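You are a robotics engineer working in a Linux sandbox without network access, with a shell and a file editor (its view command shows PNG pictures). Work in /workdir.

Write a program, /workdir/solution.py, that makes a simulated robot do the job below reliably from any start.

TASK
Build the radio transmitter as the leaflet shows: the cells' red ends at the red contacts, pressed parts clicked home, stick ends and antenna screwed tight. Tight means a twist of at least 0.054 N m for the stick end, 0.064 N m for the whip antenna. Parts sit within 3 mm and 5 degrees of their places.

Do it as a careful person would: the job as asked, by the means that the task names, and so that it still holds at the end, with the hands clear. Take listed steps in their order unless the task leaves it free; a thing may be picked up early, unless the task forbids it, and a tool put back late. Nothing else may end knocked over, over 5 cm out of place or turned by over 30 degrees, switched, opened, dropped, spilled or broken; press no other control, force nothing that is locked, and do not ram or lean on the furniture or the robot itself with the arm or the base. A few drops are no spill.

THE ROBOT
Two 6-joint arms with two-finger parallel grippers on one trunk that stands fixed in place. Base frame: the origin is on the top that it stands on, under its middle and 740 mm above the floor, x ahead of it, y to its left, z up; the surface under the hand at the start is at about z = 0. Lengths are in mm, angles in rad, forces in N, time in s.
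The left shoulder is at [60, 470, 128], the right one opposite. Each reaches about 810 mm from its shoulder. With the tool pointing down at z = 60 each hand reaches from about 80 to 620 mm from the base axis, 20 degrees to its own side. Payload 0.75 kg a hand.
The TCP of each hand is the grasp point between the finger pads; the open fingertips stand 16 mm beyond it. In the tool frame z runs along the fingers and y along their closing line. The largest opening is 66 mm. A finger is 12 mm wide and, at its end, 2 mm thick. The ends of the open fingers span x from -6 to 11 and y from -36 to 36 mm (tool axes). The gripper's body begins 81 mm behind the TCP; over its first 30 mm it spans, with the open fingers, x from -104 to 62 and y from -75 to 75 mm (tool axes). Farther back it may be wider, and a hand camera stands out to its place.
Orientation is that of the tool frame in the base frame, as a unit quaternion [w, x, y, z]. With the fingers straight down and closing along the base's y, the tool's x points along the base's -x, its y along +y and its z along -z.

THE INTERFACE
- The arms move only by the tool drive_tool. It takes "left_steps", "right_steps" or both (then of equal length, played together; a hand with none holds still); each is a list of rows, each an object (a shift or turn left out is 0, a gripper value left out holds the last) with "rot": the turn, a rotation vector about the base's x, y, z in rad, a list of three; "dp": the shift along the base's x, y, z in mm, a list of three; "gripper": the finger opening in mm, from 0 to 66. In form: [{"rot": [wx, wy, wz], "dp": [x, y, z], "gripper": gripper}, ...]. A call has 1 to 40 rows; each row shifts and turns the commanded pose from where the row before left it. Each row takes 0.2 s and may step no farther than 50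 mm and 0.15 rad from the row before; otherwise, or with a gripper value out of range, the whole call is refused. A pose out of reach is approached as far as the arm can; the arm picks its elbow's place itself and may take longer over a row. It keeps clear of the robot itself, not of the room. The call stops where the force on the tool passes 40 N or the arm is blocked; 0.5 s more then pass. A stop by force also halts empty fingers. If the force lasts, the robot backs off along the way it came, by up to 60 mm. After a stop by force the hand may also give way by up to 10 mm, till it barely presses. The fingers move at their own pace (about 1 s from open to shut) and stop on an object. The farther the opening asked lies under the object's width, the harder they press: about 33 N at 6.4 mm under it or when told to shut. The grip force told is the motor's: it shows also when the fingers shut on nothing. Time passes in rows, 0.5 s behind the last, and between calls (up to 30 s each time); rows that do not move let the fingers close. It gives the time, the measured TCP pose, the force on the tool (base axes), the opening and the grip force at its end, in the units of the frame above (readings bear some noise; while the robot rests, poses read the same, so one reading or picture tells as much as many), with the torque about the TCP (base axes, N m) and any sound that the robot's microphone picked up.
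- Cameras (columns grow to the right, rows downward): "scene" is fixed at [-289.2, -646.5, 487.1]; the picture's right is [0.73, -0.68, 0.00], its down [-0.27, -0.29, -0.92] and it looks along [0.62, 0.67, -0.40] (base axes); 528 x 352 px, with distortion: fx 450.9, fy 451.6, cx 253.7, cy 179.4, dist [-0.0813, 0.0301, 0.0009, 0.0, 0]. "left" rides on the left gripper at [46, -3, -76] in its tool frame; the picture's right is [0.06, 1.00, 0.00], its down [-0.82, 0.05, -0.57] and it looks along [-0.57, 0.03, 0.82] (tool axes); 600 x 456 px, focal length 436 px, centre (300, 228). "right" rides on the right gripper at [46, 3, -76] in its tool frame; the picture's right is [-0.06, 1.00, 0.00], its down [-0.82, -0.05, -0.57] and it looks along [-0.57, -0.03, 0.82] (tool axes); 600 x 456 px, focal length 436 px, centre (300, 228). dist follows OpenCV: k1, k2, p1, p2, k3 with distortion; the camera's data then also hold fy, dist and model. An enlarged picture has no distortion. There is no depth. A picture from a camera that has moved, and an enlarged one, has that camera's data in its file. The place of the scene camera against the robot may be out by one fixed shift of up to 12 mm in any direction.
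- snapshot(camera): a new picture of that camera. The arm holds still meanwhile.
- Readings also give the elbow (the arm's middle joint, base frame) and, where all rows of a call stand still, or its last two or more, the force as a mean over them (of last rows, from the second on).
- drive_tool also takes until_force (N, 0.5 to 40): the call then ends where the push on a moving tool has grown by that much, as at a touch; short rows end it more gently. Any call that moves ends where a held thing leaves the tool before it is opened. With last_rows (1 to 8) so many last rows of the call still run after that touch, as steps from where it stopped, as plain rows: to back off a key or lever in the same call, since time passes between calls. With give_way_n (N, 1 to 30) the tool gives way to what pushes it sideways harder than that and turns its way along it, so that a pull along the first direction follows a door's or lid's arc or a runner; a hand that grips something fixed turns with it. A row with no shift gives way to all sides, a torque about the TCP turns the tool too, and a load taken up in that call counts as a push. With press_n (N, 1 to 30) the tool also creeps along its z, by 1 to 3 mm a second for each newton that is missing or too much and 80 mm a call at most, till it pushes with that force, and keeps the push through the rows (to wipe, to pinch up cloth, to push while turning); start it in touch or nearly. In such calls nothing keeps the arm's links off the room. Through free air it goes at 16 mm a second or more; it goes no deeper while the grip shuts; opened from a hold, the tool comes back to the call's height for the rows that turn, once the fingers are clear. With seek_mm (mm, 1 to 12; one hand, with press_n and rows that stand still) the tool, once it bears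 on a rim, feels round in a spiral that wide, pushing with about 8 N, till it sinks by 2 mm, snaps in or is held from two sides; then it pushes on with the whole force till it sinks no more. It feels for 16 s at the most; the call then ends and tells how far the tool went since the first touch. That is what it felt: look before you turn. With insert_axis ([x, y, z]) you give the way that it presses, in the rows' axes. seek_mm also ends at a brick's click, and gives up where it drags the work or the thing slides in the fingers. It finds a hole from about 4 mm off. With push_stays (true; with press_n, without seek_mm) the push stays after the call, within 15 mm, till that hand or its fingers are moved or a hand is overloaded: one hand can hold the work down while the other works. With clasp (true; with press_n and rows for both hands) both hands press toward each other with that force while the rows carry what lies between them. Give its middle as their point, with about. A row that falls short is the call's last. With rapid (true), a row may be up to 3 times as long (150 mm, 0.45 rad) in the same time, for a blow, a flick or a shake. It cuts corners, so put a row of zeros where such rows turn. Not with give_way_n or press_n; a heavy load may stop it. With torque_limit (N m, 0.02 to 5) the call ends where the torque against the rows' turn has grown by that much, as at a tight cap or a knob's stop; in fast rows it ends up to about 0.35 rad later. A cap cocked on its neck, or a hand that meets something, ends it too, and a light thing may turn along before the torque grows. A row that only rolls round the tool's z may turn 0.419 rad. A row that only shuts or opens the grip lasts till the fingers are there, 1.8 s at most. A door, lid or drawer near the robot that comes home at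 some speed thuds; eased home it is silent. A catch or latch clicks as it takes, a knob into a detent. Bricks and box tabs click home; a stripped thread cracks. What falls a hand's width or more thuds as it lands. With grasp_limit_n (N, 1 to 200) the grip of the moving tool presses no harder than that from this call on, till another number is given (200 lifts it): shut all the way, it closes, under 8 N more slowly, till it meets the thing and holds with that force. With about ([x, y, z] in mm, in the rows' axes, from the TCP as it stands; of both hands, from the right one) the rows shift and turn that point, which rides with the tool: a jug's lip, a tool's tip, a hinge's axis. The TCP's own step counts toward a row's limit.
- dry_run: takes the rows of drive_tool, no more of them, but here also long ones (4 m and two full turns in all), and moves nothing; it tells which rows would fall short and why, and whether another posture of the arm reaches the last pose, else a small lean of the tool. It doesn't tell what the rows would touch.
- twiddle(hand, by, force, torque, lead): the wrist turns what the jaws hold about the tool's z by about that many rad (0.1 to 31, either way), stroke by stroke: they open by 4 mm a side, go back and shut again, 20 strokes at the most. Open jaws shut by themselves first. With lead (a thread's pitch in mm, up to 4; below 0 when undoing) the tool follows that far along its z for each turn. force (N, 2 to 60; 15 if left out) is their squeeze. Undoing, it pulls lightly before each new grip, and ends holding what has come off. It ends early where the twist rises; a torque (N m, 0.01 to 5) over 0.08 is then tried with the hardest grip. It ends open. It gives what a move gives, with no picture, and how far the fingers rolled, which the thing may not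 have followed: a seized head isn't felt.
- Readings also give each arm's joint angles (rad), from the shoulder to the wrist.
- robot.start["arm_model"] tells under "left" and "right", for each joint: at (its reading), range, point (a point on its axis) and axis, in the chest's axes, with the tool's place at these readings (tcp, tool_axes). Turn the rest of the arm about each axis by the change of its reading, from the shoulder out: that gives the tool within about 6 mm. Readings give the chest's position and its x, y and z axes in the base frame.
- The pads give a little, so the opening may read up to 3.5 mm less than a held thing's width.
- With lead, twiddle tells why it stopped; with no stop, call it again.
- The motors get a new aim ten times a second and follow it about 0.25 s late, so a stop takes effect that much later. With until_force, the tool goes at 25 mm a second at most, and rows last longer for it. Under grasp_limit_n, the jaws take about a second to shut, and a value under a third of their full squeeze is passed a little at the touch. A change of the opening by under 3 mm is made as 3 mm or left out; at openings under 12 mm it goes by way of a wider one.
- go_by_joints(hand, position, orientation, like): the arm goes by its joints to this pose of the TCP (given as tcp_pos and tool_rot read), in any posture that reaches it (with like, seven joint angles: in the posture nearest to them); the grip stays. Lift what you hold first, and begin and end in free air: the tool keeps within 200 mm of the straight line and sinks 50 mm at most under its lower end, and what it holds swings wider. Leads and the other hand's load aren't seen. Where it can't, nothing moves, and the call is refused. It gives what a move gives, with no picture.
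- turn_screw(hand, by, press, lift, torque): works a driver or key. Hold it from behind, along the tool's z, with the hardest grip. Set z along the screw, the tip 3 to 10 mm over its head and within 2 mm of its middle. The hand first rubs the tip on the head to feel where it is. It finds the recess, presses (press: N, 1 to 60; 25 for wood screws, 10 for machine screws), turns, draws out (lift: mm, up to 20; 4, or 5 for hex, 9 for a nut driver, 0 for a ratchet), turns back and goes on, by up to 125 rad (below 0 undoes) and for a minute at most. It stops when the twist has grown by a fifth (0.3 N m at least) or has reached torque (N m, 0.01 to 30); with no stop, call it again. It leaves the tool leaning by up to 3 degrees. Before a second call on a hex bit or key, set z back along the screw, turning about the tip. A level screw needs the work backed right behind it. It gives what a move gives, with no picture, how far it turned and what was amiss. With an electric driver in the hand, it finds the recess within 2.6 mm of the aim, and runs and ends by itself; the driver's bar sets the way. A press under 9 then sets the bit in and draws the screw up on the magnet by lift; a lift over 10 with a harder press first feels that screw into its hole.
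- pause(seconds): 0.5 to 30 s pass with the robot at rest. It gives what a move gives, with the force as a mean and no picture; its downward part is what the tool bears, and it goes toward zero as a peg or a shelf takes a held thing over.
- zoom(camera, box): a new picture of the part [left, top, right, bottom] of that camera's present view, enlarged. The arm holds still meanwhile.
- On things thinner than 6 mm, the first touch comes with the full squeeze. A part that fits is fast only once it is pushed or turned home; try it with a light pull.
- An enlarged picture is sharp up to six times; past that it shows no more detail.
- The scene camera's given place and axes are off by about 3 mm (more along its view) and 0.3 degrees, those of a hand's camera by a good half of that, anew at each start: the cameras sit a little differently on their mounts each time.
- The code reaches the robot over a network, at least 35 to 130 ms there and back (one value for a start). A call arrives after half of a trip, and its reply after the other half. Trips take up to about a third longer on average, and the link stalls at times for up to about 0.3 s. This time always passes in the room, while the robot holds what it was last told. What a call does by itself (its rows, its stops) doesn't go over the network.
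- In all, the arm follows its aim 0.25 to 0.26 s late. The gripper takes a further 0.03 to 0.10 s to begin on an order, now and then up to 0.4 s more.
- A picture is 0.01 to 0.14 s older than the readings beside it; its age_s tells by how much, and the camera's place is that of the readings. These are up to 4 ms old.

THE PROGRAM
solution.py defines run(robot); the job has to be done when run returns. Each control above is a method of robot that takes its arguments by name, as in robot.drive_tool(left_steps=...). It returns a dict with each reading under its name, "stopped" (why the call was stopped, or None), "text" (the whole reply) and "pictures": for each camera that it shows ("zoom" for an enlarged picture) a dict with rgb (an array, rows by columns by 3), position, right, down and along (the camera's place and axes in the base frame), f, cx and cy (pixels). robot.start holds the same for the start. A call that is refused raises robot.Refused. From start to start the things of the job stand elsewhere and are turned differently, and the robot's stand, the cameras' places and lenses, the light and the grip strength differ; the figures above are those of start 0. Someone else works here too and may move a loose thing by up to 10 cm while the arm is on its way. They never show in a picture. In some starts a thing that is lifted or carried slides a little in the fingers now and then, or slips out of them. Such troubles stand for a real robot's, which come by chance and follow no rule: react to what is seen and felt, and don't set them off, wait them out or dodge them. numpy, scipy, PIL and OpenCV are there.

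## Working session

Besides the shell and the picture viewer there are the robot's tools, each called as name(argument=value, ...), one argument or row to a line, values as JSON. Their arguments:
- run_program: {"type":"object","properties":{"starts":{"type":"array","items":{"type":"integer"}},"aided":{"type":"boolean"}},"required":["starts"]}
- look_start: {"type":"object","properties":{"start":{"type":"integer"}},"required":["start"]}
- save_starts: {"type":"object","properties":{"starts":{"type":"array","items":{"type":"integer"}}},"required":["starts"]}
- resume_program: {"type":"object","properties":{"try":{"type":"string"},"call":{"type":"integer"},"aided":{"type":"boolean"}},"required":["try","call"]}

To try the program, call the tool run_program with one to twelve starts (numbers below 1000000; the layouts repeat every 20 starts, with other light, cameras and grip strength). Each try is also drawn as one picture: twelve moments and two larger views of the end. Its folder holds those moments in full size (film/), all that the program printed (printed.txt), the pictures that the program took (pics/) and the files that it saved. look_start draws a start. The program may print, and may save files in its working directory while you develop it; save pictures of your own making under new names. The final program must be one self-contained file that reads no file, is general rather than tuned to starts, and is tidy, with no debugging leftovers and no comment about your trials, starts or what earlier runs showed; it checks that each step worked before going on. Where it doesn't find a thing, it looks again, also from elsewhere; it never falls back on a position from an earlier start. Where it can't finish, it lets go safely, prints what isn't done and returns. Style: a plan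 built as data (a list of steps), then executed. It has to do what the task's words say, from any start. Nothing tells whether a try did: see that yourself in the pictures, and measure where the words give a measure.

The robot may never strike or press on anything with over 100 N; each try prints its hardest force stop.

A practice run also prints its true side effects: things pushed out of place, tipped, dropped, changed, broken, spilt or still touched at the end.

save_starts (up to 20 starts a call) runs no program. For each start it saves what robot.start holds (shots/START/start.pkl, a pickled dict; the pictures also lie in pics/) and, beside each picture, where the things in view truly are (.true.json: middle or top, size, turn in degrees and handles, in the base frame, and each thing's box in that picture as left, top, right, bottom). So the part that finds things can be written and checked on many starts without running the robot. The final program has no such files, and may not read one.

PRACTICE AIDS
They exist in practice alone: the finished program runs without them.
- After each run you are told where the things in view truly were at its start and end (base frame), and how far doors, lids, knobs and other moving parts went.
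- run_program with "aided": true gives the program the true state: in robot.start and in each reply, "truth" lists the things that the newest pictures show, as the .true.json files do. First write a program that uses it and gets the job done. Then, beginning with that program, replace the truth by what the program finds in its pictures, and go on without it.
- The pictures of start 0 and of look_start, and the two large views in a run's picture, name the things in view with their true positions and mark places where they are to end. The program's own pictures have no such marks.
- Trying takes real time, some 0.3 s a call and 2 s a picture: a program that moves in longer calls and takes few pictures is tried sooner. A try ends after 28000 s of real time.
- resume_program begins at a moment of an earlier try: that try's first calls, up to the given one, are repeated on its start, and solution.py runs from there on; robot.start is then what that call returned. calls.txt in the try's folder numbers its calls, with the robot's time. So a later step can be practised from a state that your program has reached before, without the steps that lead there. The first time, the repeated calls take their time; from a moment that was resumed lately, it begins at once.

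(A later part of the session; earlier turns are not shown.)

```bash
cd /workdir; cat dev/work.py
```

```text
from bench import *

# ---------------------------------------------------------------- handling parts


def room(tool, width, points):
    """How far each finger can open beyond a width before it meets one of the points."""
    x, y, z = apply(inv(tool), points).T
    back = 16 - z
    if np.any((back > 88) & (x > -112) & (x < 70) & (np.abs(y) < 83)):
        return np.full(2, -10.0)
    near = (back > -1.5) & (np.abs(x - 3) < 7 + 0.25 * back)
    gap = np.abs(y) - width / 2 - 1.9 - 0.28 * np.maximum(back, 0)
    return np.array([gap[near & (side * y > width / 2 - 1)].min(initial=16.0) for side in (1, -1)])


def within(points, centre, radius):
    return points[np.linalg.norm(points[:, :2] - centre[:2], axis=1) < radius]


class Worker(Bench):
    def __init__(self, robot):
        super().__init__(robot)
        self.mounted, self.tall = {}, {}  # the seats that each kind has taken; points on the tall parts that wait

    def survey(self, arm):
        super().survey(arm)
        for kind in (RED, BLUE, ANTENNA):
            if kind.side == arm.side and kind not in self.mounted:
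                for _, at in kind.spots(arm.views, 1):
                    self.tall[kind] = apply(raised(at, 3), kind.points[::4])

    def obstacles(self, but=None):
        """Points on the case and on the tall parts that wait in the tray."""
        return np.vstack([apply(self.case, self.points[self.points[:, 2] > 25][::3])]
                         + [points for kind, points in self.tall.items() if not but or kind.name != but.name])

    def clutter(self, view, part):
        """Points on whatever the picture shows close round a part, taken to be as high as a tray's rim.

        The part's own shadow is left out: it lies near it, and only gets lighter outward.
        """
        eye, grid = view.eye[:3, 3], ground_grid(part.place[:3, 3], part.kind.radius + 22, 0.7, 15.0)
        creases, clear = view.colours(grid, view.picture.creases())
        own = np.zeros(grid.shape[:2], np.uint8)
        for solid in part.solids:
            rays = apply(part.place, solid.points) - eye
            corners = (eye + rays * (15 - eye[2]) / rays[:, 2:] - grid[0, 0])[:, :2] / 0.7
            cv2.fillConvexPoly(own, cv2.convexHull(np.int32(corners.round())), 1)
        apart = 0.7 * cv2.distanceTransform(1 - own, cv2.DIST_L2, 5)
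        light = np.log(view.colours(grid)[0].mean(-1) + 12)
        darkens = sum(a * b for a, b in zip(np.gradient(light), np.gradient(apart))) < -0.02
        marked = clear & (creases > 0.5) & (apart > 2.2)
        sure = marked & (darkens | (apart > 8.5))
        points = grid[marked & (0.7 * cv2.distanceTransform(np.uint8(~sure), cv2.DIST_L2, 5) < 3)]
        if LOG: im = np.uint8(view.colours(grid)[0]); im[marked] //= 2; im[marked & (0.7 * cv2.distanceTransform(np.uint8(~sure), cv2.DIST_L2, 5) < 3)] = 255, 0, 255; cv2.imwrite("c%03d.png" % len(VIEWS), im[::-1, :, ::-1])  # dev
        return np.vstack([points + Z, points - 4 * Z])

    def inspect(self, arm, kinds, guess, level=0.0):
        """Takes a close look from above at a place where a part may be, lying in one of these ways."""
        centre = apply(guess, kinds[0].corners.mean(0))
        goal = arm.gaze(centre, 175 + kinds[0].radius * 0.6, spare=(0, 50, 100))
        if goal is None:
            return None
        arm.travel(goal, opening=66)
        view = View(arm, kinds[0].box(guess, 18))
        if not level:
            view.blinds.append((CASE_BOX, inv(view.eye) @ self.case))
        starts = [(kind, at) for kind in kinds for _, at in kind.spots([view], 2, level)] + [(kinds[0], guess)]
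        fits = []
        for handicap, tilt, heights in (0, 0.5, (0,)), (0.06, 5, (0,)), (0.12, 15, (0, 9, -9, 18)[:4 if level else 2]):
            if fits and tilt > 5 and max(f[0] for f in fits) > 0.7:
                break
            for (kind, at), height in product(starts, heights):
                found = kind.fit(view, raised(at, height), 3 + tilt / 5, spread((6, 6, 3 + tilt / 3), (tilt, tilt, 10)))
                if level or found.place[2, 3] > -9:
                    fits.append(((found.share - handicap) * min(found.count / 40, 1), kind, found))
        score, kind, found = max(fits, key=lambda f: f[0], default=(0, kinds[0], None))
        note("inspect", kind.name, kind.axle, guess[:3, 3], np.array([f[0] for f in fits])[:12], score, *([found.count, found.place[:3, 3], rotvec(found.place[:3, :3]) * 57.3] if found else []))  # dev
        found and save_overlay(view, kind.solids, found, "inspect")  # dev
        if score < kind.proof - 0.1 * bool(level) or not view.painted(kind.solids, found.place):
            return None
        part = Part(kind, found.place, found.hold)
        beside = apply(self.case, self.points) if level else self.clutter(view, part)
        part.around = np.vstack([beside, within(self.obstacles(kind), centre, 220)])
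        return part

    def candidates(self, views, kinds, level, taken, count):
        """Where the views show a part that lies in one of these ways: (its way, its place), the likeliest first."""
        found = []
        for kind in kinds:
            free = [(score, at) for score, at in kind.spots(views, 10, level) if not len(within(taken, at[:3, 3], 8))]
            found += [(score / kind.likeness, kind, at) for score, at in free[:count] if score > 0.7 * free[0][0]]
        note("candidates", level, [(round(s, 2), k.axle, at[:2, 3].round()) for s, k, at in found])  # dev
        return [(kind, at) for _, kind, at in sorted(found, key=lambda c: -c[0])]

    def places_to_look(self, arm, kinds):
        """Places where a part may be, each with the level that it would lie on. It looks about anew when they run out."""
        for attempt in range(3):
            if kinds[0].name in arm.lost and (attempt or self.on_case(arm.lost[kinds[0].name], 50)):
                level, view = 33.0 if PLATE in self.mounted else 12.0, self.find_case(arm)[0]
                taken = np.array([self.case[:3, 3] + 1e3] + [apply(self.case, seat[:3, 3]) for seat in self.mounted.get(kinds[0], [])])
                for kind, at in self.candidates([view], kinds, level, taken, 3):
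                    if self.on_case(at[:3, 3], 25):
                        yield kind, at, level if self.on_case(at[:3, 3]) else 0.1
            if attempt or arm.stale:
                self.survey(arm)
            for kind, at in self.candidates(arm.views, kinds, 0.0, arm.gone, 2 + attempt):
                yield kind, at, 0.0

    def locate(self, arm, kinds):
        """Finds a part that lies in one of these ways."""
        for kind, at, level in self.places_to_look(arm, kinds):
            part = self.inspect(arm, [kind] + [other for other in kinds if other is not kind], at, level)
            if part and not any(norm((inv(self.case) @ part.place - seat)[:3, 3]) < 8 for seat in self.mounted.get(kind, [])):
                if level:
                    del arm.lost[kind.name]
                return part
        raise Trouble("the %s is not to be seen" % kinds[0].name)

    def grasps(self, arm, part):
        """The ways to take a part where it lies: (score, grasp, width), the best first."""
        options = []
        for grasp, width in part.kind.grasps():
            take = part.place @ grasp
            gap = min(room(take, width, part.around).min(), 70 - width)
            score = min(arm.comfort(take), arm.comfort(raised(take, 35))) + 0.02 * min(gap, 8) + 0.1 * min(gap - 3, 0) \
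                - 0.2 * abs(grasp[2, 0]) - 0.004 * norm(apply(grasp, (3 - part.kind.beyond, 0, 16))[:2])
            options.append((score, grasp, width))
        return sorted(options, key=lambda o: -o[0])

    def choose(self, arm, part, seat):
        """The best grasp for taking a part straight to its seat: (score, grasp, width, the seat's turn that suits)."""
        kind, best = part.kind, (-np.inf,)
        points = within(self.points, seat[:3, 3], 130)
        probes = [(15, y, 40) for y in (-70, -50, -30, 30, 50, 70)]
        for ease, grasp, width in self.grasps(arm, part)[:120 // len(kind.turns()) + 30]:
            for turn in kind.turns():
                at = seat @ turn @ grasp
                put = self.case @ at
                gap = room(at, width, points).min()
                in_sight = (np.abs(apply(at, probes)[:, :2]) < (92, 70)).all(1).mean()
                score = ease + min(arm.comfort(put), arm.comfort(raised(put, kind.entry + 30))) - 0.25 \
                    + 0.05 * in_sight + 0.1 * (kind is PLATE and at[1, 0] > 0) + 0.015 * min(gap, 5) - (gap < 2)
                best = max(best, (score, grasp, width, seat @ turn), key=lambda b: b[0])
        note("choose", best[0], best[2], best[1][:3, 3], best[1][:3, 0], best[3][:3, 0], "pick alone", self.grasps(arm, part)[0][0])  # dev
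        return best

    def pick(self, arm, part, grasp, width):
        kind = part.kind
        gaps = np.clip(room(part.place @ grasp, width, part.around) / 2 + 0.4, 1.2, min(7, (66 - width) / 2))
        opening, aside = width + gaps.sum(), pose(Y * (gaps[0] - gaps[1]) / 2)
        arm.travel(raised(part.place @ grasp @ aside, 32), opening=max(opening, min(66, width + 14)))
        view = View(arm, kind.box(part.place, 6))
        found = kind.fit(view, part.place, 2.5, loosen(part.hold, 0.7, 0.3))
        note("hover", gaps, found.share, found.count, offset(part.place, found.place) * DEG, found.place[:3, 3], rotvec(found.place[:3, :3]) * 57.3)  # dev
        save_overlay(view, part.solids, found, "hover")  # dev
        if found.share < 0.4:
            raise Trouble("the %s has moved" % kind.name)
        part.place = found.place
        heights = (22, 13, 7, 3, 0) if gaps.min() < 4 else (15, 5, 0)
        if not arm.descend(part.place @ grasp @ aside, heights, opening if arm.width > opening + 1.5 else None):
            arm.shift(30 * Z)
            raise Trouble("the fingers met something beside the %s" % kind.name)
        part.in_hand = inv(arm.tool) @ part.place
        part.in_hand[1, 3] -= apply(part.in_hand, grasp[:3, 3])[1]
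        arm.grip(0)
        note("gripped", arm.width, width, arm.force)  # dev
        if not -4.5 < arm.width - width < 1.5:
            arm.let_go(opening, 30)
            raise Trouble("the fingers missed the %s" % kind.name)
        arm.held, part.width = part, width
        arm.gone = np.vstack([arm.gone, apply(part.place, kind.points)])
        self.tall = {other: points for other, points in self.tall.items() if other.name != kind.name}
        arm.shift(22 * Z, pace=6)

    def set_down(self, arm, place, floor=None):
        """Carries the held part to a bare place, lowers it till it touches and lets go."""
        part = arm.held
        goal = place @ inv(part.in_hand)
        arm.travel(raised(goal, 22), floor)
        arm.descend(goal, (14, 9))
        arm.shift(-14 * Z, pace=1.5, until_force=4)
        note("set down", offset(goal, arm.tool) * DEG, arm.force, arm.reply["stopped"])  # dev
        part.place = arm.tool @ part.in_hand
        arm.let_go(part.width + 12)

    def bare_spot(self, arm, part, grasp, width, rest, suits=lambda place: 0.0):
        """A place on the bare table near a part, where it can lie as `rest`, in the direction that suits best."""
        kind, space = part.kind, self.open_space()
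        from_case = np.linalg.norm(np.maximum(np.abs(apply(inv(self.case), TABLE)[..., :2]) - (94, 66), 0), axis=-1)
        distance = np.linalg.norm(TABLE[..., :2] - part.place[:2, 3], axis=-1)
        reach = np.linalg.norm(TABLE[..., :2] - SHOULDER[arm.side][:2], axis=-1)
        worth = np.minimum(np.minimum(space, from_case - 20), kind.radius + 28) - 0.04 * distance - 0.06 * np.abs(reach - 330)
        worth[TABLE[..., 0] > 400] = -np.inf
        points, best = self.obstacles(kind), (-np.inf,)
        for k in np.argsort(-worth[::6, ::6], axis=None)[:16]:
            for yaw in ROUND:
                place = flat(*TABLE[::6, ::6].reshape(-1, 3)[k, :2], 0, yaw) @ rest
                score = 0.01 * worth[::6, ::6].flat[k] + min(arm.comfort(place @ grasp), arm.comfort(raised(place @ grasp, 40))) \
                    + suits(place) - (room(place @ grasp, width, points).min() < 8)
                best = max(best, (score, place), key=lambda b: b[0])
        note("spot", best[0], best[1][:3, 3])  # dev
        return best[1]

    def put_aside(self, arm):
        """Sets what the hand holds down: a small part on the bare table, a big one where it came from."""
        part = arm.held
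        place = part.place
        if part.kind.radius < 60:
            place = self.bare_spot(arm, part, inv(part.in_hand), part.width, part.kind.rest)
        self.set_down(arm, place)

    def restage(self, arm, part, grasp, width, place, kinds):
        """Moves a part to a place from where it can be taken better, and finds it there again."""
        self.pick(arm, part, grasp, width)
        self.set_down(arm, place)
        middle = part.place[:3, 3] + part.place[:3, 2] * part.kind.axle
        part = self.inspect(arm, kinds, flat(*middle[:2], 0, heading(part.place[:3, 0])))
        if part is None:
            raise Trouble("the %s is not where it was put" % kinds[0].name)
        return part

    def measure(self, arm):
        """Sees how the held part sits between the fingers."""
        part, arm.held = arm.held, None
        guess = arm.tool @ part.in_hand
        view = View(arm, part.kind.box(guess, 4))
        arm.held = part
        found = None
        starts = [(0, 0, 1.0), (0, 0, 2.5)] + [(drop, turn, 4) for drop in (0, 4) for turn in (0, -0.15, 0.15, -0.35, 0.35)]
        for drop, turn, doubt in starts:
            if doubt > 3 and found.share > 0.62:
                break
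            slid = arm.tool @ pose((3, 0, 14 + drop), rot(Y * turn)) @ pose((-3, 0, -14)) @ part.in_hand
            hold = spread((2, 1, 1.2), (2, 3, 2)) if doubt < 3 else spread((3, 1, 3), (2, 6, 2))
            other = view.fit(part.solids, slid, doubt, in_axes(hold, arm.tool), 5)
            if found is None or other.share > found.share + (0.02 if doubt < 3 else 0.12):
                found = other
        note("in hand", found.share, found.count, offset(part.in_hand, inv(arm.tool) @ found.place) * DEG, (inv(arm.tool) @ found.place)[:3, 3], arm.width)  # dev
        save_overlay(view, part.solids, found, "hand")  # dev
        if found.share < 0.4:
            raise Trouble("the %s can't be made out between the fingers" % part.kind.name)
        part.in_hand = inv(arm.tool) @ found.place

    def sight(self, arm, blinds=()):
        """Puts the case's place right by a picture from where the hand is."""
        view, fits = View(arm), []
        for doubt in 2, 5, 10:
            fits.append(view.fit(self.solids, self.case, doubt, spread((doubt, doubt, 0.7), (0.25, 0.25, doubt / 3)), 5, blinds))
            if fits[-1].share > 0.65:
                break
        found = max(fits, key=lambda f: f.share)
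        note("sight", np.array([f.share for f in fits]), found.count, offset(self.case, found.place) * DEG)  # dev
        save_overlay(view, self.solids, found, "case")  # dev
        if found.share < (0.45 if found.count > 50 else 0.7) or found.count < 12:
            raise Trouble("the case is not where it was")
        self.case = found.place

    def aim(self, arm, seat):
        """The tool's pose that puts the held part on its seat."""
        part = arm.held
        place, now = self.case @ seat, arm.tool @ part.in_hand
        if not part.kind.period:
            place = pose(place[:3, 3], swing(now[:3, 2], place[:3, 2]) @ now[:3, :3])
        return place @ inv(part.in_hand)

    def present(self, arm, seat):
        """Carries the held part to its seat and lowers it till it just enters."""
        part, entry = arm.held, arm.held.kind.entry
        for attempt in range(3):
            arm.travel(raised(self.case @ seat @ inv(part.in_hand), entry + 28))
            self.measure(arm)
            self.sight(arm)
            goal = self.aim(arm, seat)
            if goal[2, 2] > -0.88 or room(raised(inv(self.case) @ goal, 2.5), part.width, within(self.points, seat[:3, 3], 130)).min() < -1:
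                part.seat = None
                raise Trouble("the %s has slid too far in the fingers" % part.kind.name)
            if norm(offset(arm.tool, goal)[3:]) > 0.1:
                arm.move(raised(goal, entry + 28))
            arm.descend(goal, entry + np.array([20, 12, 6]))
            self.measure(arm)
            self.sight(arm)
            goal = self.aim(arm, seat)
            miss = offset(arm.tool, goal)
            note("   aim", miss * DEG)  # dev
            if norm(miss[:2]) < 4 and norm(miss[3:]) < 0.045:
                break

        def heights():
            for height in 3.5, 2.6, 1.8, 1.2, 0.7:
                yield entry + height
                if height < 3 and norm(offset(arm.tool, goal)[:2]) < 0.5:
                    break
            yield from (entry - 0.5, entry - 2.5)

        arm.descend(goal, heights())
        return goal

    def hole_end(self, arm, part):
        """Looks at a lying round part from both ends, for its height and to turn its frame's x toward the hole."""
        kind, disc = part.kind, ground_grid((0, 0), 4.5, 0.25, 0.0)
        face = disc[np.linalg.norm(disc, axis=-1) < kind.axle * 0.58][None, :, ::-1] + (kind.foot, 0, kind.axle)
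        rays, views = [(apply(part.place, kind.axle * Z), Z)], []
        for turn in kind.turns():
            place = part.place @ turn
            goal = arm.gaze(place[:3, 3], 225, heading(place[:3, 0]) + np.array([0, -0.3, 0.3]), (0, 0.1), (0, 40))
            if goal is not None:
                arm.travel(goal)
                view = View(arm, kind.box(place, 10))
                found = kind.fit(view, place, 2, part.hold)
                save_overlay(view, part.solids, found, "end")  # dev
                if found.share > 0.4:
                    middle = apply(found.place, kind.axle * Z)
                    rays.append((middle, unit(view.eye[:3, 3] - middle)))
                    views.append((turn, view, middle))
        if not views:
            raise Trouble("the %s has moved" % kind.name)
        across = [np.eye(3) - np.outer(way, way) for _, way in rays]
        middle = np.linalg.solve(sum(across), sum(a @ point for a, (point, _) in zip(across, rays)))
        part.place[:3, 3] = *middle[:2], max(middle[2] - kind.axle, 0)
        marks = []
        for turn, view, seen in views:
            eye = view.eye[:3, 3]
            seen = eye + (seen - eye) * (eye[2] - middle[2]) / (eye[2] - seen[2])
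            colours = view.colours(apply(pose(seen - kind.axle * Z, (part.place @ turn)[:3, :3]), face))[0]
            marks.append((float(np.log(colours.mean(-1) + 12).std()), turn))
        note("ends", [round(m[0], 3) for m in marks], part.place[:3, 3], heading(part.place[:3, 0]) * 57.3)  # dev
        marks.append((0.045 * (len(views) == 1), views[0][0] @ kind.turns()[1]))
        part.place = part.place @ max(marks, key=lambda m: m[0])[1]

    def stand_up(self, arm, part, upright):
        """Sets a lying round part on its open end, or first where the hand has the room for that."""
        kind, width = part.kind, part.kind.grips[0][1]
        if len(kind.turns()) > 1:
            self.hole_end(arm, part)
        grasp, points = pinch((0, 0, kind.axle - 1.8 - 1.5 * (upright is ANTENNA)), grip_turn(0, 0.58)), self.obstacles(upright)
        gap = room(part.place @ grasp, width, part.around).min()
        ease = min(arm.comfort(raised(part.place @ grasp, height)) for height in (0, 35))
        note("lean grasp", gap, ease)  # dev
        if gap < 4 or ease < 0.03:
            _, plain, plain_width = self.grasps(arm, part)[0]
            place = self.bare_spot(arm, part, plain, plain_width, np.eye(4),
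                                   lambda at: arm.comfort(at @ grasp) - (room(at @ grasp, width, points).min() < 8))
            return self.restage(arm, part, plain, plain_width, place, [kind, upright])
        tip = math.pi / 2 if upright is ANTENNA else 1.4
        rest = pose(Z * (kind.foot * math.sin(tip) + kind.axle * math.cos(tip)), rot(Y * tip)) @ pose(-kind.axle * Z)
        place = self.bare_spot(arm, part, grasp, width, rest, lambda at: arm.comfort(pose(at[:3, 3] + 30 * Z, grip_turn(math.pi))))
        return self.restage(arm, part, grasp, width, place, [upright, kind])

    def ease(self, places, seats):
        """For places of the case (x, y, yaw), how far inside its arm's reach the worst of the seats lies, in mm."""
        margins = []
        for side, seat in seats:
            at = places[:, 0] + 1j * places[:, 1] + complex(*seat[:2, 3]) * np.exp(1j * places[:, 2]) - complex(*SHOULDER[side][:2])
            margins += [564 - np.abs(at), (LIMITS[1, 0] - np.abs(np.angle(at))) * np.abs(at), 410 - at.real - SHOULDER[side][0]]
        return np.min(margins, axis=0)

    def move_case(self, seats):
        """Sets the case where the arms reach all of the seats well."""
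        places = np.stack(np.meshgrid(np.arange(200, 330, 5.0), np.arange(-90, 70, 5.0), np.radians(np.arange(0, 360, 10))), -1).reshape(-1, 3)
        border = np.array([complex(x, y) for x in np.linspace(-94, 94, 25) for y in np.linspace(-66, 66, 19)])
        under = (places[:, :1] + 1j * places[:, 1:2] + border * np.exp(1j * places[:, 2:]) - complex(*TABLE[0, 0, :2])) / 3
        space = self.open_space()[under.imag.round().astype(int), np.maximum(under.real.round().astype(int), 0)].min(1)
        worth = np.minimum(self.ease(places, seats), 30) + 0.5 * np.minimum(space, 15) - 200 * (space < 4)
        x, y, yaw = places[worth.argmax()]
        goal = flat(x, y, self.case[2, 3], yaw)
        note("case goal", x, y, yaw * 57.3, worth.max(), space[worth.argmax()])  # dev
        kind = Kind("case", self.solids, None, 2 * math.pi, BOSS_GRIPS if PLATE in self.mounted else WALL_GRIPS, 0)
        options = [(min(arm.comfort(raised(at @ grasp, h)) for at in (self.case, goal) for h in (0, 40)) - 0.2 * abs(grasp[2, 0])
                    - 0.002 * abs(grasp[0, 3]) - 0.2 * bool(arm.held), arm, grasp, width)
                   for arm in self.arms for grasp, width in kind.grasps()]
        score, arm, grasp, width = max(options, key=lambda o: o[0])
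        note("case grasp", score, arm.side, grasp[:3, 3], grasp[:3, 0])  # dev
        if self.use(arm).held:
            self.put_aside(arm)
        part = Part(kind, self.case, spread(1.5, 0.5))
        self.pick(arm, part, grasp, width)
        self.set_down(arm, goal, 32)
        self.case = part.place
        return arm
```

```bash
cd /workdir; cat dev/job.py dev/bench.py
```

```text
from work import *

# ---------------------------------------------------------------- building

ROLL_RANGE = 2.7  # the wrist screws from minus this to plus this


class Builder(Worker):
    """The plan's actions. Each checks its work and raises Trouble if that is amiss."""

    def __init__(self, robot):
        super().__init__(robot)
        self.placed = None  # the part that is in its seat but not yet finished and checked

    def hand(self, side):
        return self.use(self.arms[side == "right"])

    def learn(self, side):
        arm, before = self.hand(side), self.case
        self.study_case(arm, [(1.5, 0.5), (-1.5, 0.5), (0, 0.1), (2.4, 0.1), (-2.4, 0.1)])
        if self.other(arm).sightings:
            self.align(arm, before)
        self.survey(arm)

    def settle_case(self, margin):
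        """Has the case where the arms reach all of its free seats with that margin."""
        seats = [(step.details["kind"].side, step.details["seat"]) for step in PLAN if "seat" in step.details]
        seats = seats[sum(map(len, self.mounted.values())):]
        for attempt in range(4):
            note("case ease", self.ease(np.array([[*self.case[:2, 3], heading(self.case[:3, 0])]]), seats)[0], self.case[:3, 3], heading(self.case[:3, 0]) * 57.3)  # dev
            if self.ease(np.array([[*self.case[:2, 3], heading(self.case[:3, 0])]]), seats)[0] > margin / (1 + attempt):
                return
            mover = self.move_case(seats)
            for arm in mover, self.other(mover):
                if not arm.held:
                    self.study_case(arm, [(1.1, 0.1), (-1.1, 0.1)])
        raise Trouble("the case can't be brought within reach")

    def fetch(self, kind, seat):
        """Gets a part into the hand so that it can go to its seat. Gives the arm."""
        arm = self.hand(kind.side)
        if arm.held:
            return arm
        kinds = [kind, LYING[kind]] if kind in LYING else [kind]
        part = self.locate(arm, kinds)
        for attempt in range(5):
            if part.kind is not kind:
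                part = self.stand_up(arm, part, kind)
                continue
            score, grasp, width, turned_seat = self.choose(arm, part, seat)
            alone, easy, easy_width = self.grasps(arm, part)[0]
            if score > alone - 0.25 or attempt > 2:
                part.seat = turned_seat
                self.pick(arm, part, grasp, width)
                return arm
            part = self.restage(arm, part, easy, easy_width, self.bare_spot(arm, part, easy, easy_width, kind.rest), kinds)
        raise Trouble("the %s can't be taken the right way" % kind.name)

    def insert(self, arm, force):
        """Brings the held part to its seat and pushes it in."""
        part = arm.held
        entered = max(3.5, part.kind.entry * 0.55)
        for attempt in range(2):
            arm.heard = []
            height = arm.press(self.present(arm, part.seat)[2, 3], entered, force)
            note("pressed", height, arm.heard)  # dev
            if height < entered or arm.clicked():
                return
            arm.shift((part.kind.entry + 20) * Z, pace=5)
        raise Trouble("the %s doesn't enter its seat" % part.kind.name)

    def click_in(self, kind, seat):
        if self.placed:
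            return self.check(self.hand(kind.side), afresh=True)
        arm = self.fetch(kind, seat)
        self.insert(arm, 34)
        if not arm.clicked():
            arm.press(arm.tool[2, 3], 4, 40)
        self.placed = arm.held
        arm.let_go(self.placed.width + 6)
        if not arm.clicked():
            self.give_up_part(arm, "doesn't click home")
        self.check(arm)

    def lay_in(self, kind, seat):
        if self.placed:
            return self.check(self.hand(kind.side), afresh=True)
        arm = self.fetch(kind, seat)
        self.insert(arm, 12)
        self.placed = arm.held
        arm.let_go(self.placed.width + 6)
        self.check(arm)

    def screw_on(self, kind, seat, torque):
        resumed = bool(self.placed)
        arm = self.hand(kind.side) if resumed else self.fetch(kind, seat)
        if not resumed:
            self.insert(arm, 7)
            self.placed = arm.held
            arm.floor = max(arm.floor, seat[2, 3] + kind.corners[:, 2].max() + 18)
            arm.let_go(self.placed.width + 9, 24)
        while not self.placed.tight:
            if self.placed.turned > 55:
                raise Trouble("the %s doesn't get tight" % kind.name)
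            self.regrip(arm, self.placed)
            self.stroke(arm, self.placed, torque)
        self.check(arm, resumed)

    def regrip(self, arm, part):
        """Winds the wrist back, sees where the case has crept to, and grips the part on its thread.

        The squeeze is set so that the fingers slip well before the thread could strip.
        """

        def grasp():
            point, turn = apply(self.case @ part.seat, 5 * Z), grip_turn(0)
            roll = backward(arm.side, pinch(point, turn))[5] - arm.bias[5]
            return pinch(point, turn @ rot(Z * (-ROLL_RANGE - roll)))

        go = arm.move if norm(offset(arm.tool, grasp())[:2]) < 20 else arm.travel
        go(raised(grasp(), 24), opening=part.width + 24)
        self.sight(arm, [(part.solids, self.case @ part.seat)])
        if not arm.descend(grasp(), (14, 7, 3, 0), part.width + 10):
            raise Trouble("the fingers met something beside the %s" % part.kind.name)
        arm.grip(0, 25 if part.turned < 26 else 33)
        note("regrip", arm.width, offset(grasp(), arm.tool) * DEG)  # dev
        if abs(arm.width - part.width) > 3:
            missing = arm.width < 6
            arm.let_go(part.width + 10)
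            if missing:
                self.give_up_part(arm, "has left its thread")
            raise Trouble("the fingers missed the %s" % part.kind.name)
        part.in_hand, arm.held = inv(arm.tool) @ self.case @ part.seat, part

    def stroke(self, arm, part, torque):
        """Turns the gripped part through the wrist's range, or till it is tight, and lets go."""
        lead = arm.lean(4)
        while arm.read[5] < ROLL_RANGE - 0.3 and not part.tight:
            angle = min(1.35 if part.turned > 12 else 1.8, ROLL_RANGE - arm.read[5])
            met = arm.twist(angle, lead)
            part.turned += angle
            note("   twist", part.turned, met, arm.tool[:3, 3], arm.force, arm.width)  # dev
            if part.turned < 11:
                part.idle.append(met)
            elif met - np.median(part.idle) > torque:
                held = arm.torque() - np.median(part.idle)
                note("tight?", part.turned, np.median(part.idle), held)  # dev
                part.tight = held > 1.4 * torque
        if not part.tight:
            arm.lean(-4)
        arm.let_go(part.width + 9, 35 if part.tight else 24)

    def give_up_part(self, arm, why):
        """Takes the placed part to be loose again, so that it is looked for on the case."""
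        name, self.placed = self.placed.kind.name, None
        arm.lost[name] = self.case[:3, 3]
        raise Trouble("the %s %s" % (name, why))

    def check(self, arm, afresh=False):
        """Sees that the placed part sits in its seat: from where the hand is, or afresh from straight above."""
        kind, seat = self.placed.kind, self.placed.seat
        if afresh:
            goal = arm.gaze(apply(self.case @ seat, kind.corners.mean(0)), 200, leans=(0.45, 0.3, 0.6), spare=(0, 50))
            arm.travel(arm.tool if goal is None else goal, opening=66)
        self.sight(arm, [(kind.solids, self.case @ seat)])
        view = View(arm, kind.box(self.case @ seat, 10))
        found = max((view.fit(kind.solids, self.case @ seat, doubt, spread((2, 2, 1), 2), 5, [(self.solids, self.case)])
                     for doubt in (1, 2.5)), key=lambda f: f.share - 0.06 * norm(offset(self.case @ seat, f.place)[:3]))
        miss = offset(seat, inv(self.case) @ found.place)
        note("set", found.share, found.count, miss * DEG)  # dev
        save_overlay(view, kind.solids, found, "set")  # dev
        if found.share < (0.3 if afresh else 0.45) or norm(miss[:3]) > 3 or norm(miss[3:5]) > math.radians(5):
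            if afresh:
                self.give_up_part(arm, "doesn't sit right")
            raise Trouble("the %s may not sit right" % kind.name)
        self.mounted.setdefault(kind, []).append(seat)
        self.solids = self.solids[len(CASE_FLOOR) * (kind is PLATE):] + [solid.moved(seat) for solid in kind.solids]
        self.points = np.vstack([self.points, apply(seat, kind.points)])
        self.placed = None

    def rise(self, arm):
        """Gets the hand up out of the work; a part that is in its seat stays there."""
        if arm.held and arm.held is self.placed:
            arm.let_go(arm.held.width + 9)
        arm.move(raised(arm.tool, max(0.0, arm.floor + arm.lowest(arm.tool) - arm.tool[2, 3])), pace=15)

    def regroup(self, thorough):
        """After a trouble: gets the hand clear and takes stock. A held part is kept unless it is to be thorough."""
        arm = self.busy
        arm.stale = True
        self.rise(arm)
        if arm.held and arm.held.seat is None:
            self.put_aside(arm)
        if arm.held:
            self.use(self.other(arm))
        else:
            self.find_case(arm)
        for arm in self.arms:
            if arm.held and thorough:
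                self.put_aside(self.use(arm))
        if self.left.views and self.right.views:
            self.settle_case(0)

    def withdraw(self):
        self.rise(self.busy)
        for arm in sorted(self.arms, key=lambda a: a is not self.busy):
            if arm.held:
                self.put_aside(arm)
            self.park(arm)


# ---------------------------------------------------------------- the plan


class Step:
    def __init__(self, name, action, **details):
        self.name, self.action, self.details = name, action, details


PLAN = [
    Step("look round with the left hand", Builder.learn, side="left"),
    Step("look round with the right hand", Builder.learn, side="right"),
    Step("set the case within reach", Builder.settle_case, margin=10),
    Step("first cell", Builder.click_in, kind=CELL, seat=flat(-42, -38, 10.3)),
    Step("second cell", Builder.click_in, kind=CELL, seat=flat(42, -38, 10.3)),
    Step("radio module", Builder.click_in, kind=MODULE, seat=flat(0, 16, 6.5)),
    Step("red gimbal", Builder.lay_in, kind=RED, seat=flat(-50, 20, 6.5)),
    Step("blue gimbal", Builder.lay_in, kind=BLUE, seat=flat(50, 20, 6.5)),
    Step("face plate", Builder.click_in, kind=PLATE, seat=flat(0, 0, 30)),
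    Step("screen", Builder.click_in, kind=SCREEN, seat=flat(0, -36, 33.1)),
    Step("first trim knob", Builder.click_in, kind=KNOB, seat=flat(-74, 54, 35)),
    Step("second trim knob", Builder.click_in, kind=KNOB, seat=flat(74, 54, 35)),
    Step("first stick end", Builder.screw_on, kind=STICK, seat=flat(-50, 20, 42.1), torque=0.054),
    Step("second stick end", Builder.screw_on, kind=STICK, seat=flat(50, 20, 42.1), torque=0.054),
    Step("whip antenna", Builder.screw_on, kind=ANTENNA, seat=flat(0, 54, 35.1), torque=0.064),
]
TRIES = 6


def carry_out(builder, step):
    """Does one step of the plan, again after a trouble. False if it can't be done."""
    for attempt in range(TRIES):
        try:
            if attempt:
                builder.regroup(thorough=attempt > 1)
            step.action(builder, **step.details)
            return True
        except (Trouble, builder.left.robot.Refused) as trouble:
            print("%s: %s" % (step.name, trouble))
            note("TROUBLE", step.name, trouble)  # dev
    return False


def run(robot):
    robot = Counted(robot); LOG.append(open("log.txt", "w")); t0, c0 = time.time(), time.process_time()  # dev
    builder = Builder(robot)
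    todo = list(PLAN)
    if RESUME: builder, more = load_state(robot, RESUME); todo = PLAN[more["n"]:]  # dev
    while todo:
        note("=====", todo[0].name, "real", round(time.time() - t0), "cpu", round(time.process_time() - c0), "sim", robot.t); dump_state(builder, len(PLAN) - len(todo), n=len(PLAN) - len(todo))  # dev
        if not carry_out(builder, todo[0]):
            break
        todo.pop(0)
    try:
        builder.withdraw()
    except (Trouble, robot.Refused) as trouble:
        print("clearing the hands: %s" % trouble)
    print("not done: " + ", ".join(step.name for step in todo) if todo else "the transmitter is built")
    note("===== end real", round(time.time() - t0), "cpu", round(time.process_time() - c0), "sim", robot.t)  # dev
from parts import *

# ---------------------------------------------------------------- knowing the bench

CASE_BOX = [slab((-96, 96), (-68, 68), (0, 36), "blind"), slab((-85, 85), (10, 64), (36, 64), "blind")]
TABLE = ground_grid((300, 0), 540, 3.0, 8.0)[:, 100:-100]


class Bench:
    """The two arms and what is known of the case and of the table round it."""

    def __init__(self, robot):
        self.arms = self.left, self.right = Arm(robot, "left"), Arm(robot, "right")
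        self.case, self.solids, self.points = None, CASE_FLOOR + CASE_SHELL, cloud(CASE_FLOOR + CASE_SHELL)
        self.busy, self.aligned = None, False

    def other(self, arm):
        return self.left if arm is self.right else self.right

    def use(self, arm):
        """Clears the other arm out of the way, and lets this one see for itself where the case is, if it is free."""
        if self.busy is not arm:
            self.park(self.other(arm))
            self.busy = arm
            if arm.sightings and not arm.held:
                before = self.case
                self.find_case(arm)
                self.align(arm, before)
        return arm

    def align(self, arm, before):
        """Sets the waists' bias so that this arm sees the case where the other saw it, unless it has been moved."""
        if self.aligned:
            return
        pair, weights = (self.other(arm), arm), np.array([0.5, 0.5, 150])
        slopes = np.array([[*np.cross(Z, self.case[:3, 3] - SHOULDER[a.side])[:2], 1] for a in pair]).T * (1, -1)
        miss = offset(before, self.case)[[0, 1, 5]]
        turns = np.linalg.lstsq(np.vstack([slopes * weights[:, None], 50 * np.eye(2)]), np.r_[miss * weights, 0, 0],
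                                rcond=None)[0]
        note("align", arm.side, miss, turns * 57.3, norm((miss - slopes @ turns) * weights), arm.bias * 57.3)  # dev
        if norm((miss - slopes @ turns) * weights) < 4 and all(abs(a.bias[0] + t) < 0.045 for a, t in zip(pair, turns)):
            self.aligned = True
            for each, turn in zip(pair, turns):
                each.bias[0] += turn
            self.case = pose(SHOULDER[arm.side], rot(Z * turns[1])) @ pose(-SHOULDER[arm.side]) @ self.case

    def on_case(self, points, border=0.0):
        return (np.abs(apply(inv(self.case), points)[..., :2]) < (90 + border, 68 + border)).all(-1)

    def park(self, arm):
        arm.travel(pose((260, 440 * arm.sign, 200), grip_turn(math.pi)), floor=125)

    def find_case(self, arm):
        """Looks down from high up, at one place after another, till it sees the case."""
        places = [(290, 20), (250, -40), (250, 90), (370, 60), (370, -50), (180, 20), (290, -170), (290, 200)]
        hold = spread((15, 15, 3), (1, 1, 5)) if arm.sightings else spread(15, 5)
        for x, y in ([self.case[:2, 3]] if self.case is not None else []) + places:
            for height in (300, 280, 230):
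                goal = arm.gaze(np.array([x, y, 10.0]), height, leans=(0.6, 0.45, 0.3))
                if goal is None:
                    break
                arm.travel(goal, opening=66)
                view = View(arm)
                candidates = spots([view], self.solids, np.eye(4), 2 * math.pi, 2)
                for score, at in candidates:
                    found = max((view.fit(self.solids, raised(at, dz), 8, hold, 10) for dz in ((-3,) if arm.sightings else (-3, -15, 9))),
                                key=lambda f: f.share)
                    note("case?", arm.side, score, found.share, found.count, found.place[:3, 3], heading(found.place[:3, 0]) * 57.3)  # dev
                    if found.share > 0.5 and found.count > 100:
                        self.case = flat(*found.place[:3, 3], heading(found.place[:3, 0]))
                        return view, found
                if not candidates or candidates[0][0] < 0.12:
                    break
                x, y = candidates[0][1][:2, 3]
        raise Trouble("the case is not to be seen")

    def study_case(self, arm, angles):
        """Calibrates the arm on the case, seen with the wrist at the given rolls and leans."""
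        self.use(arm)
        lost = True
        for roll, lean in angles:
            if lost:
                view, found = self.find_case(arm)
                arm.sightings.append([(view.read, found)])
                self.case = arm.calibrate()
            azimuth = heading(SHOULDER[arm.side] - self.case[:3, 3]) + roll
            goal = arm.gaze(self.case[:3, 3] + 10 * Z, 200, azimuth + np.linspace(-0.45, 0.45, 7), (lean,))
            lost = False
            if goal is not None:
                arm.travel(goal)
                view = View(arm)
                found = view.fit(self.solids, self.case, 5, spread(15, 5))
                note("study", arm.side, roll, lean, found.share, found.count, offset(self.case, found.place) * DEG)  # dev
                lost = found.share < 0.5 or found.count < 80
                if not lost:
                    arm.sightings[-1].append((view.read, found))
                    self.case = arm.calibrate()
        if lost:
            self.find_case(arm)

    def survey(self, arm):
        """Pictures of the arm's side of the table from above, the case left out."""
        self.use(arm)
        arm.views, arm.gone, arm.stale = [], np.zeros((0, 3)), False
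        for x, y in (200, 90), (370, 90), (380, 230), (200, 230), (230, 370), (390, 370):
            goal = arm.gaze(np.array([x, arm.sign * y, 0.0]), 280, leans=(0.6, 0.45, 0.3))
            if goal is None:
                continue
            arm.travel(goal, opening=66)
            view = View(arm)
            view.blinds.append((CASE_BOX, inv(view.eye) @ self.case))
            view.case = self.case
            arm.views.append(view)

    def open_space(self):
        """For each point of TABLE, how far it is from anything but the case."""
        seen, taken = np.zeros((2,) + TABLE.shape[:2], bool)
        for view in self.left.views + self.right.views:
            creases, clear = view.colours(TABLE, view.picture.creases())
            seen |= clear | (np.abs(apply(inv(view.case), TABLE)[..., :2]) < (125, 100)).all(-1)
            taken |= (cv2.erode(np.uint8(clear), np.ones((5, 5))) > 0) & (creases > 0.5)
        seen = cv2.morphologyEx(np.uint8(seen), cv2.MORPH_CLOSE, np.ones((15, 15))) > 0
        return 3 * cv2.distanceTransform(np.uint8(seen & ~taken), cv2.DIST_L2, 5)
```

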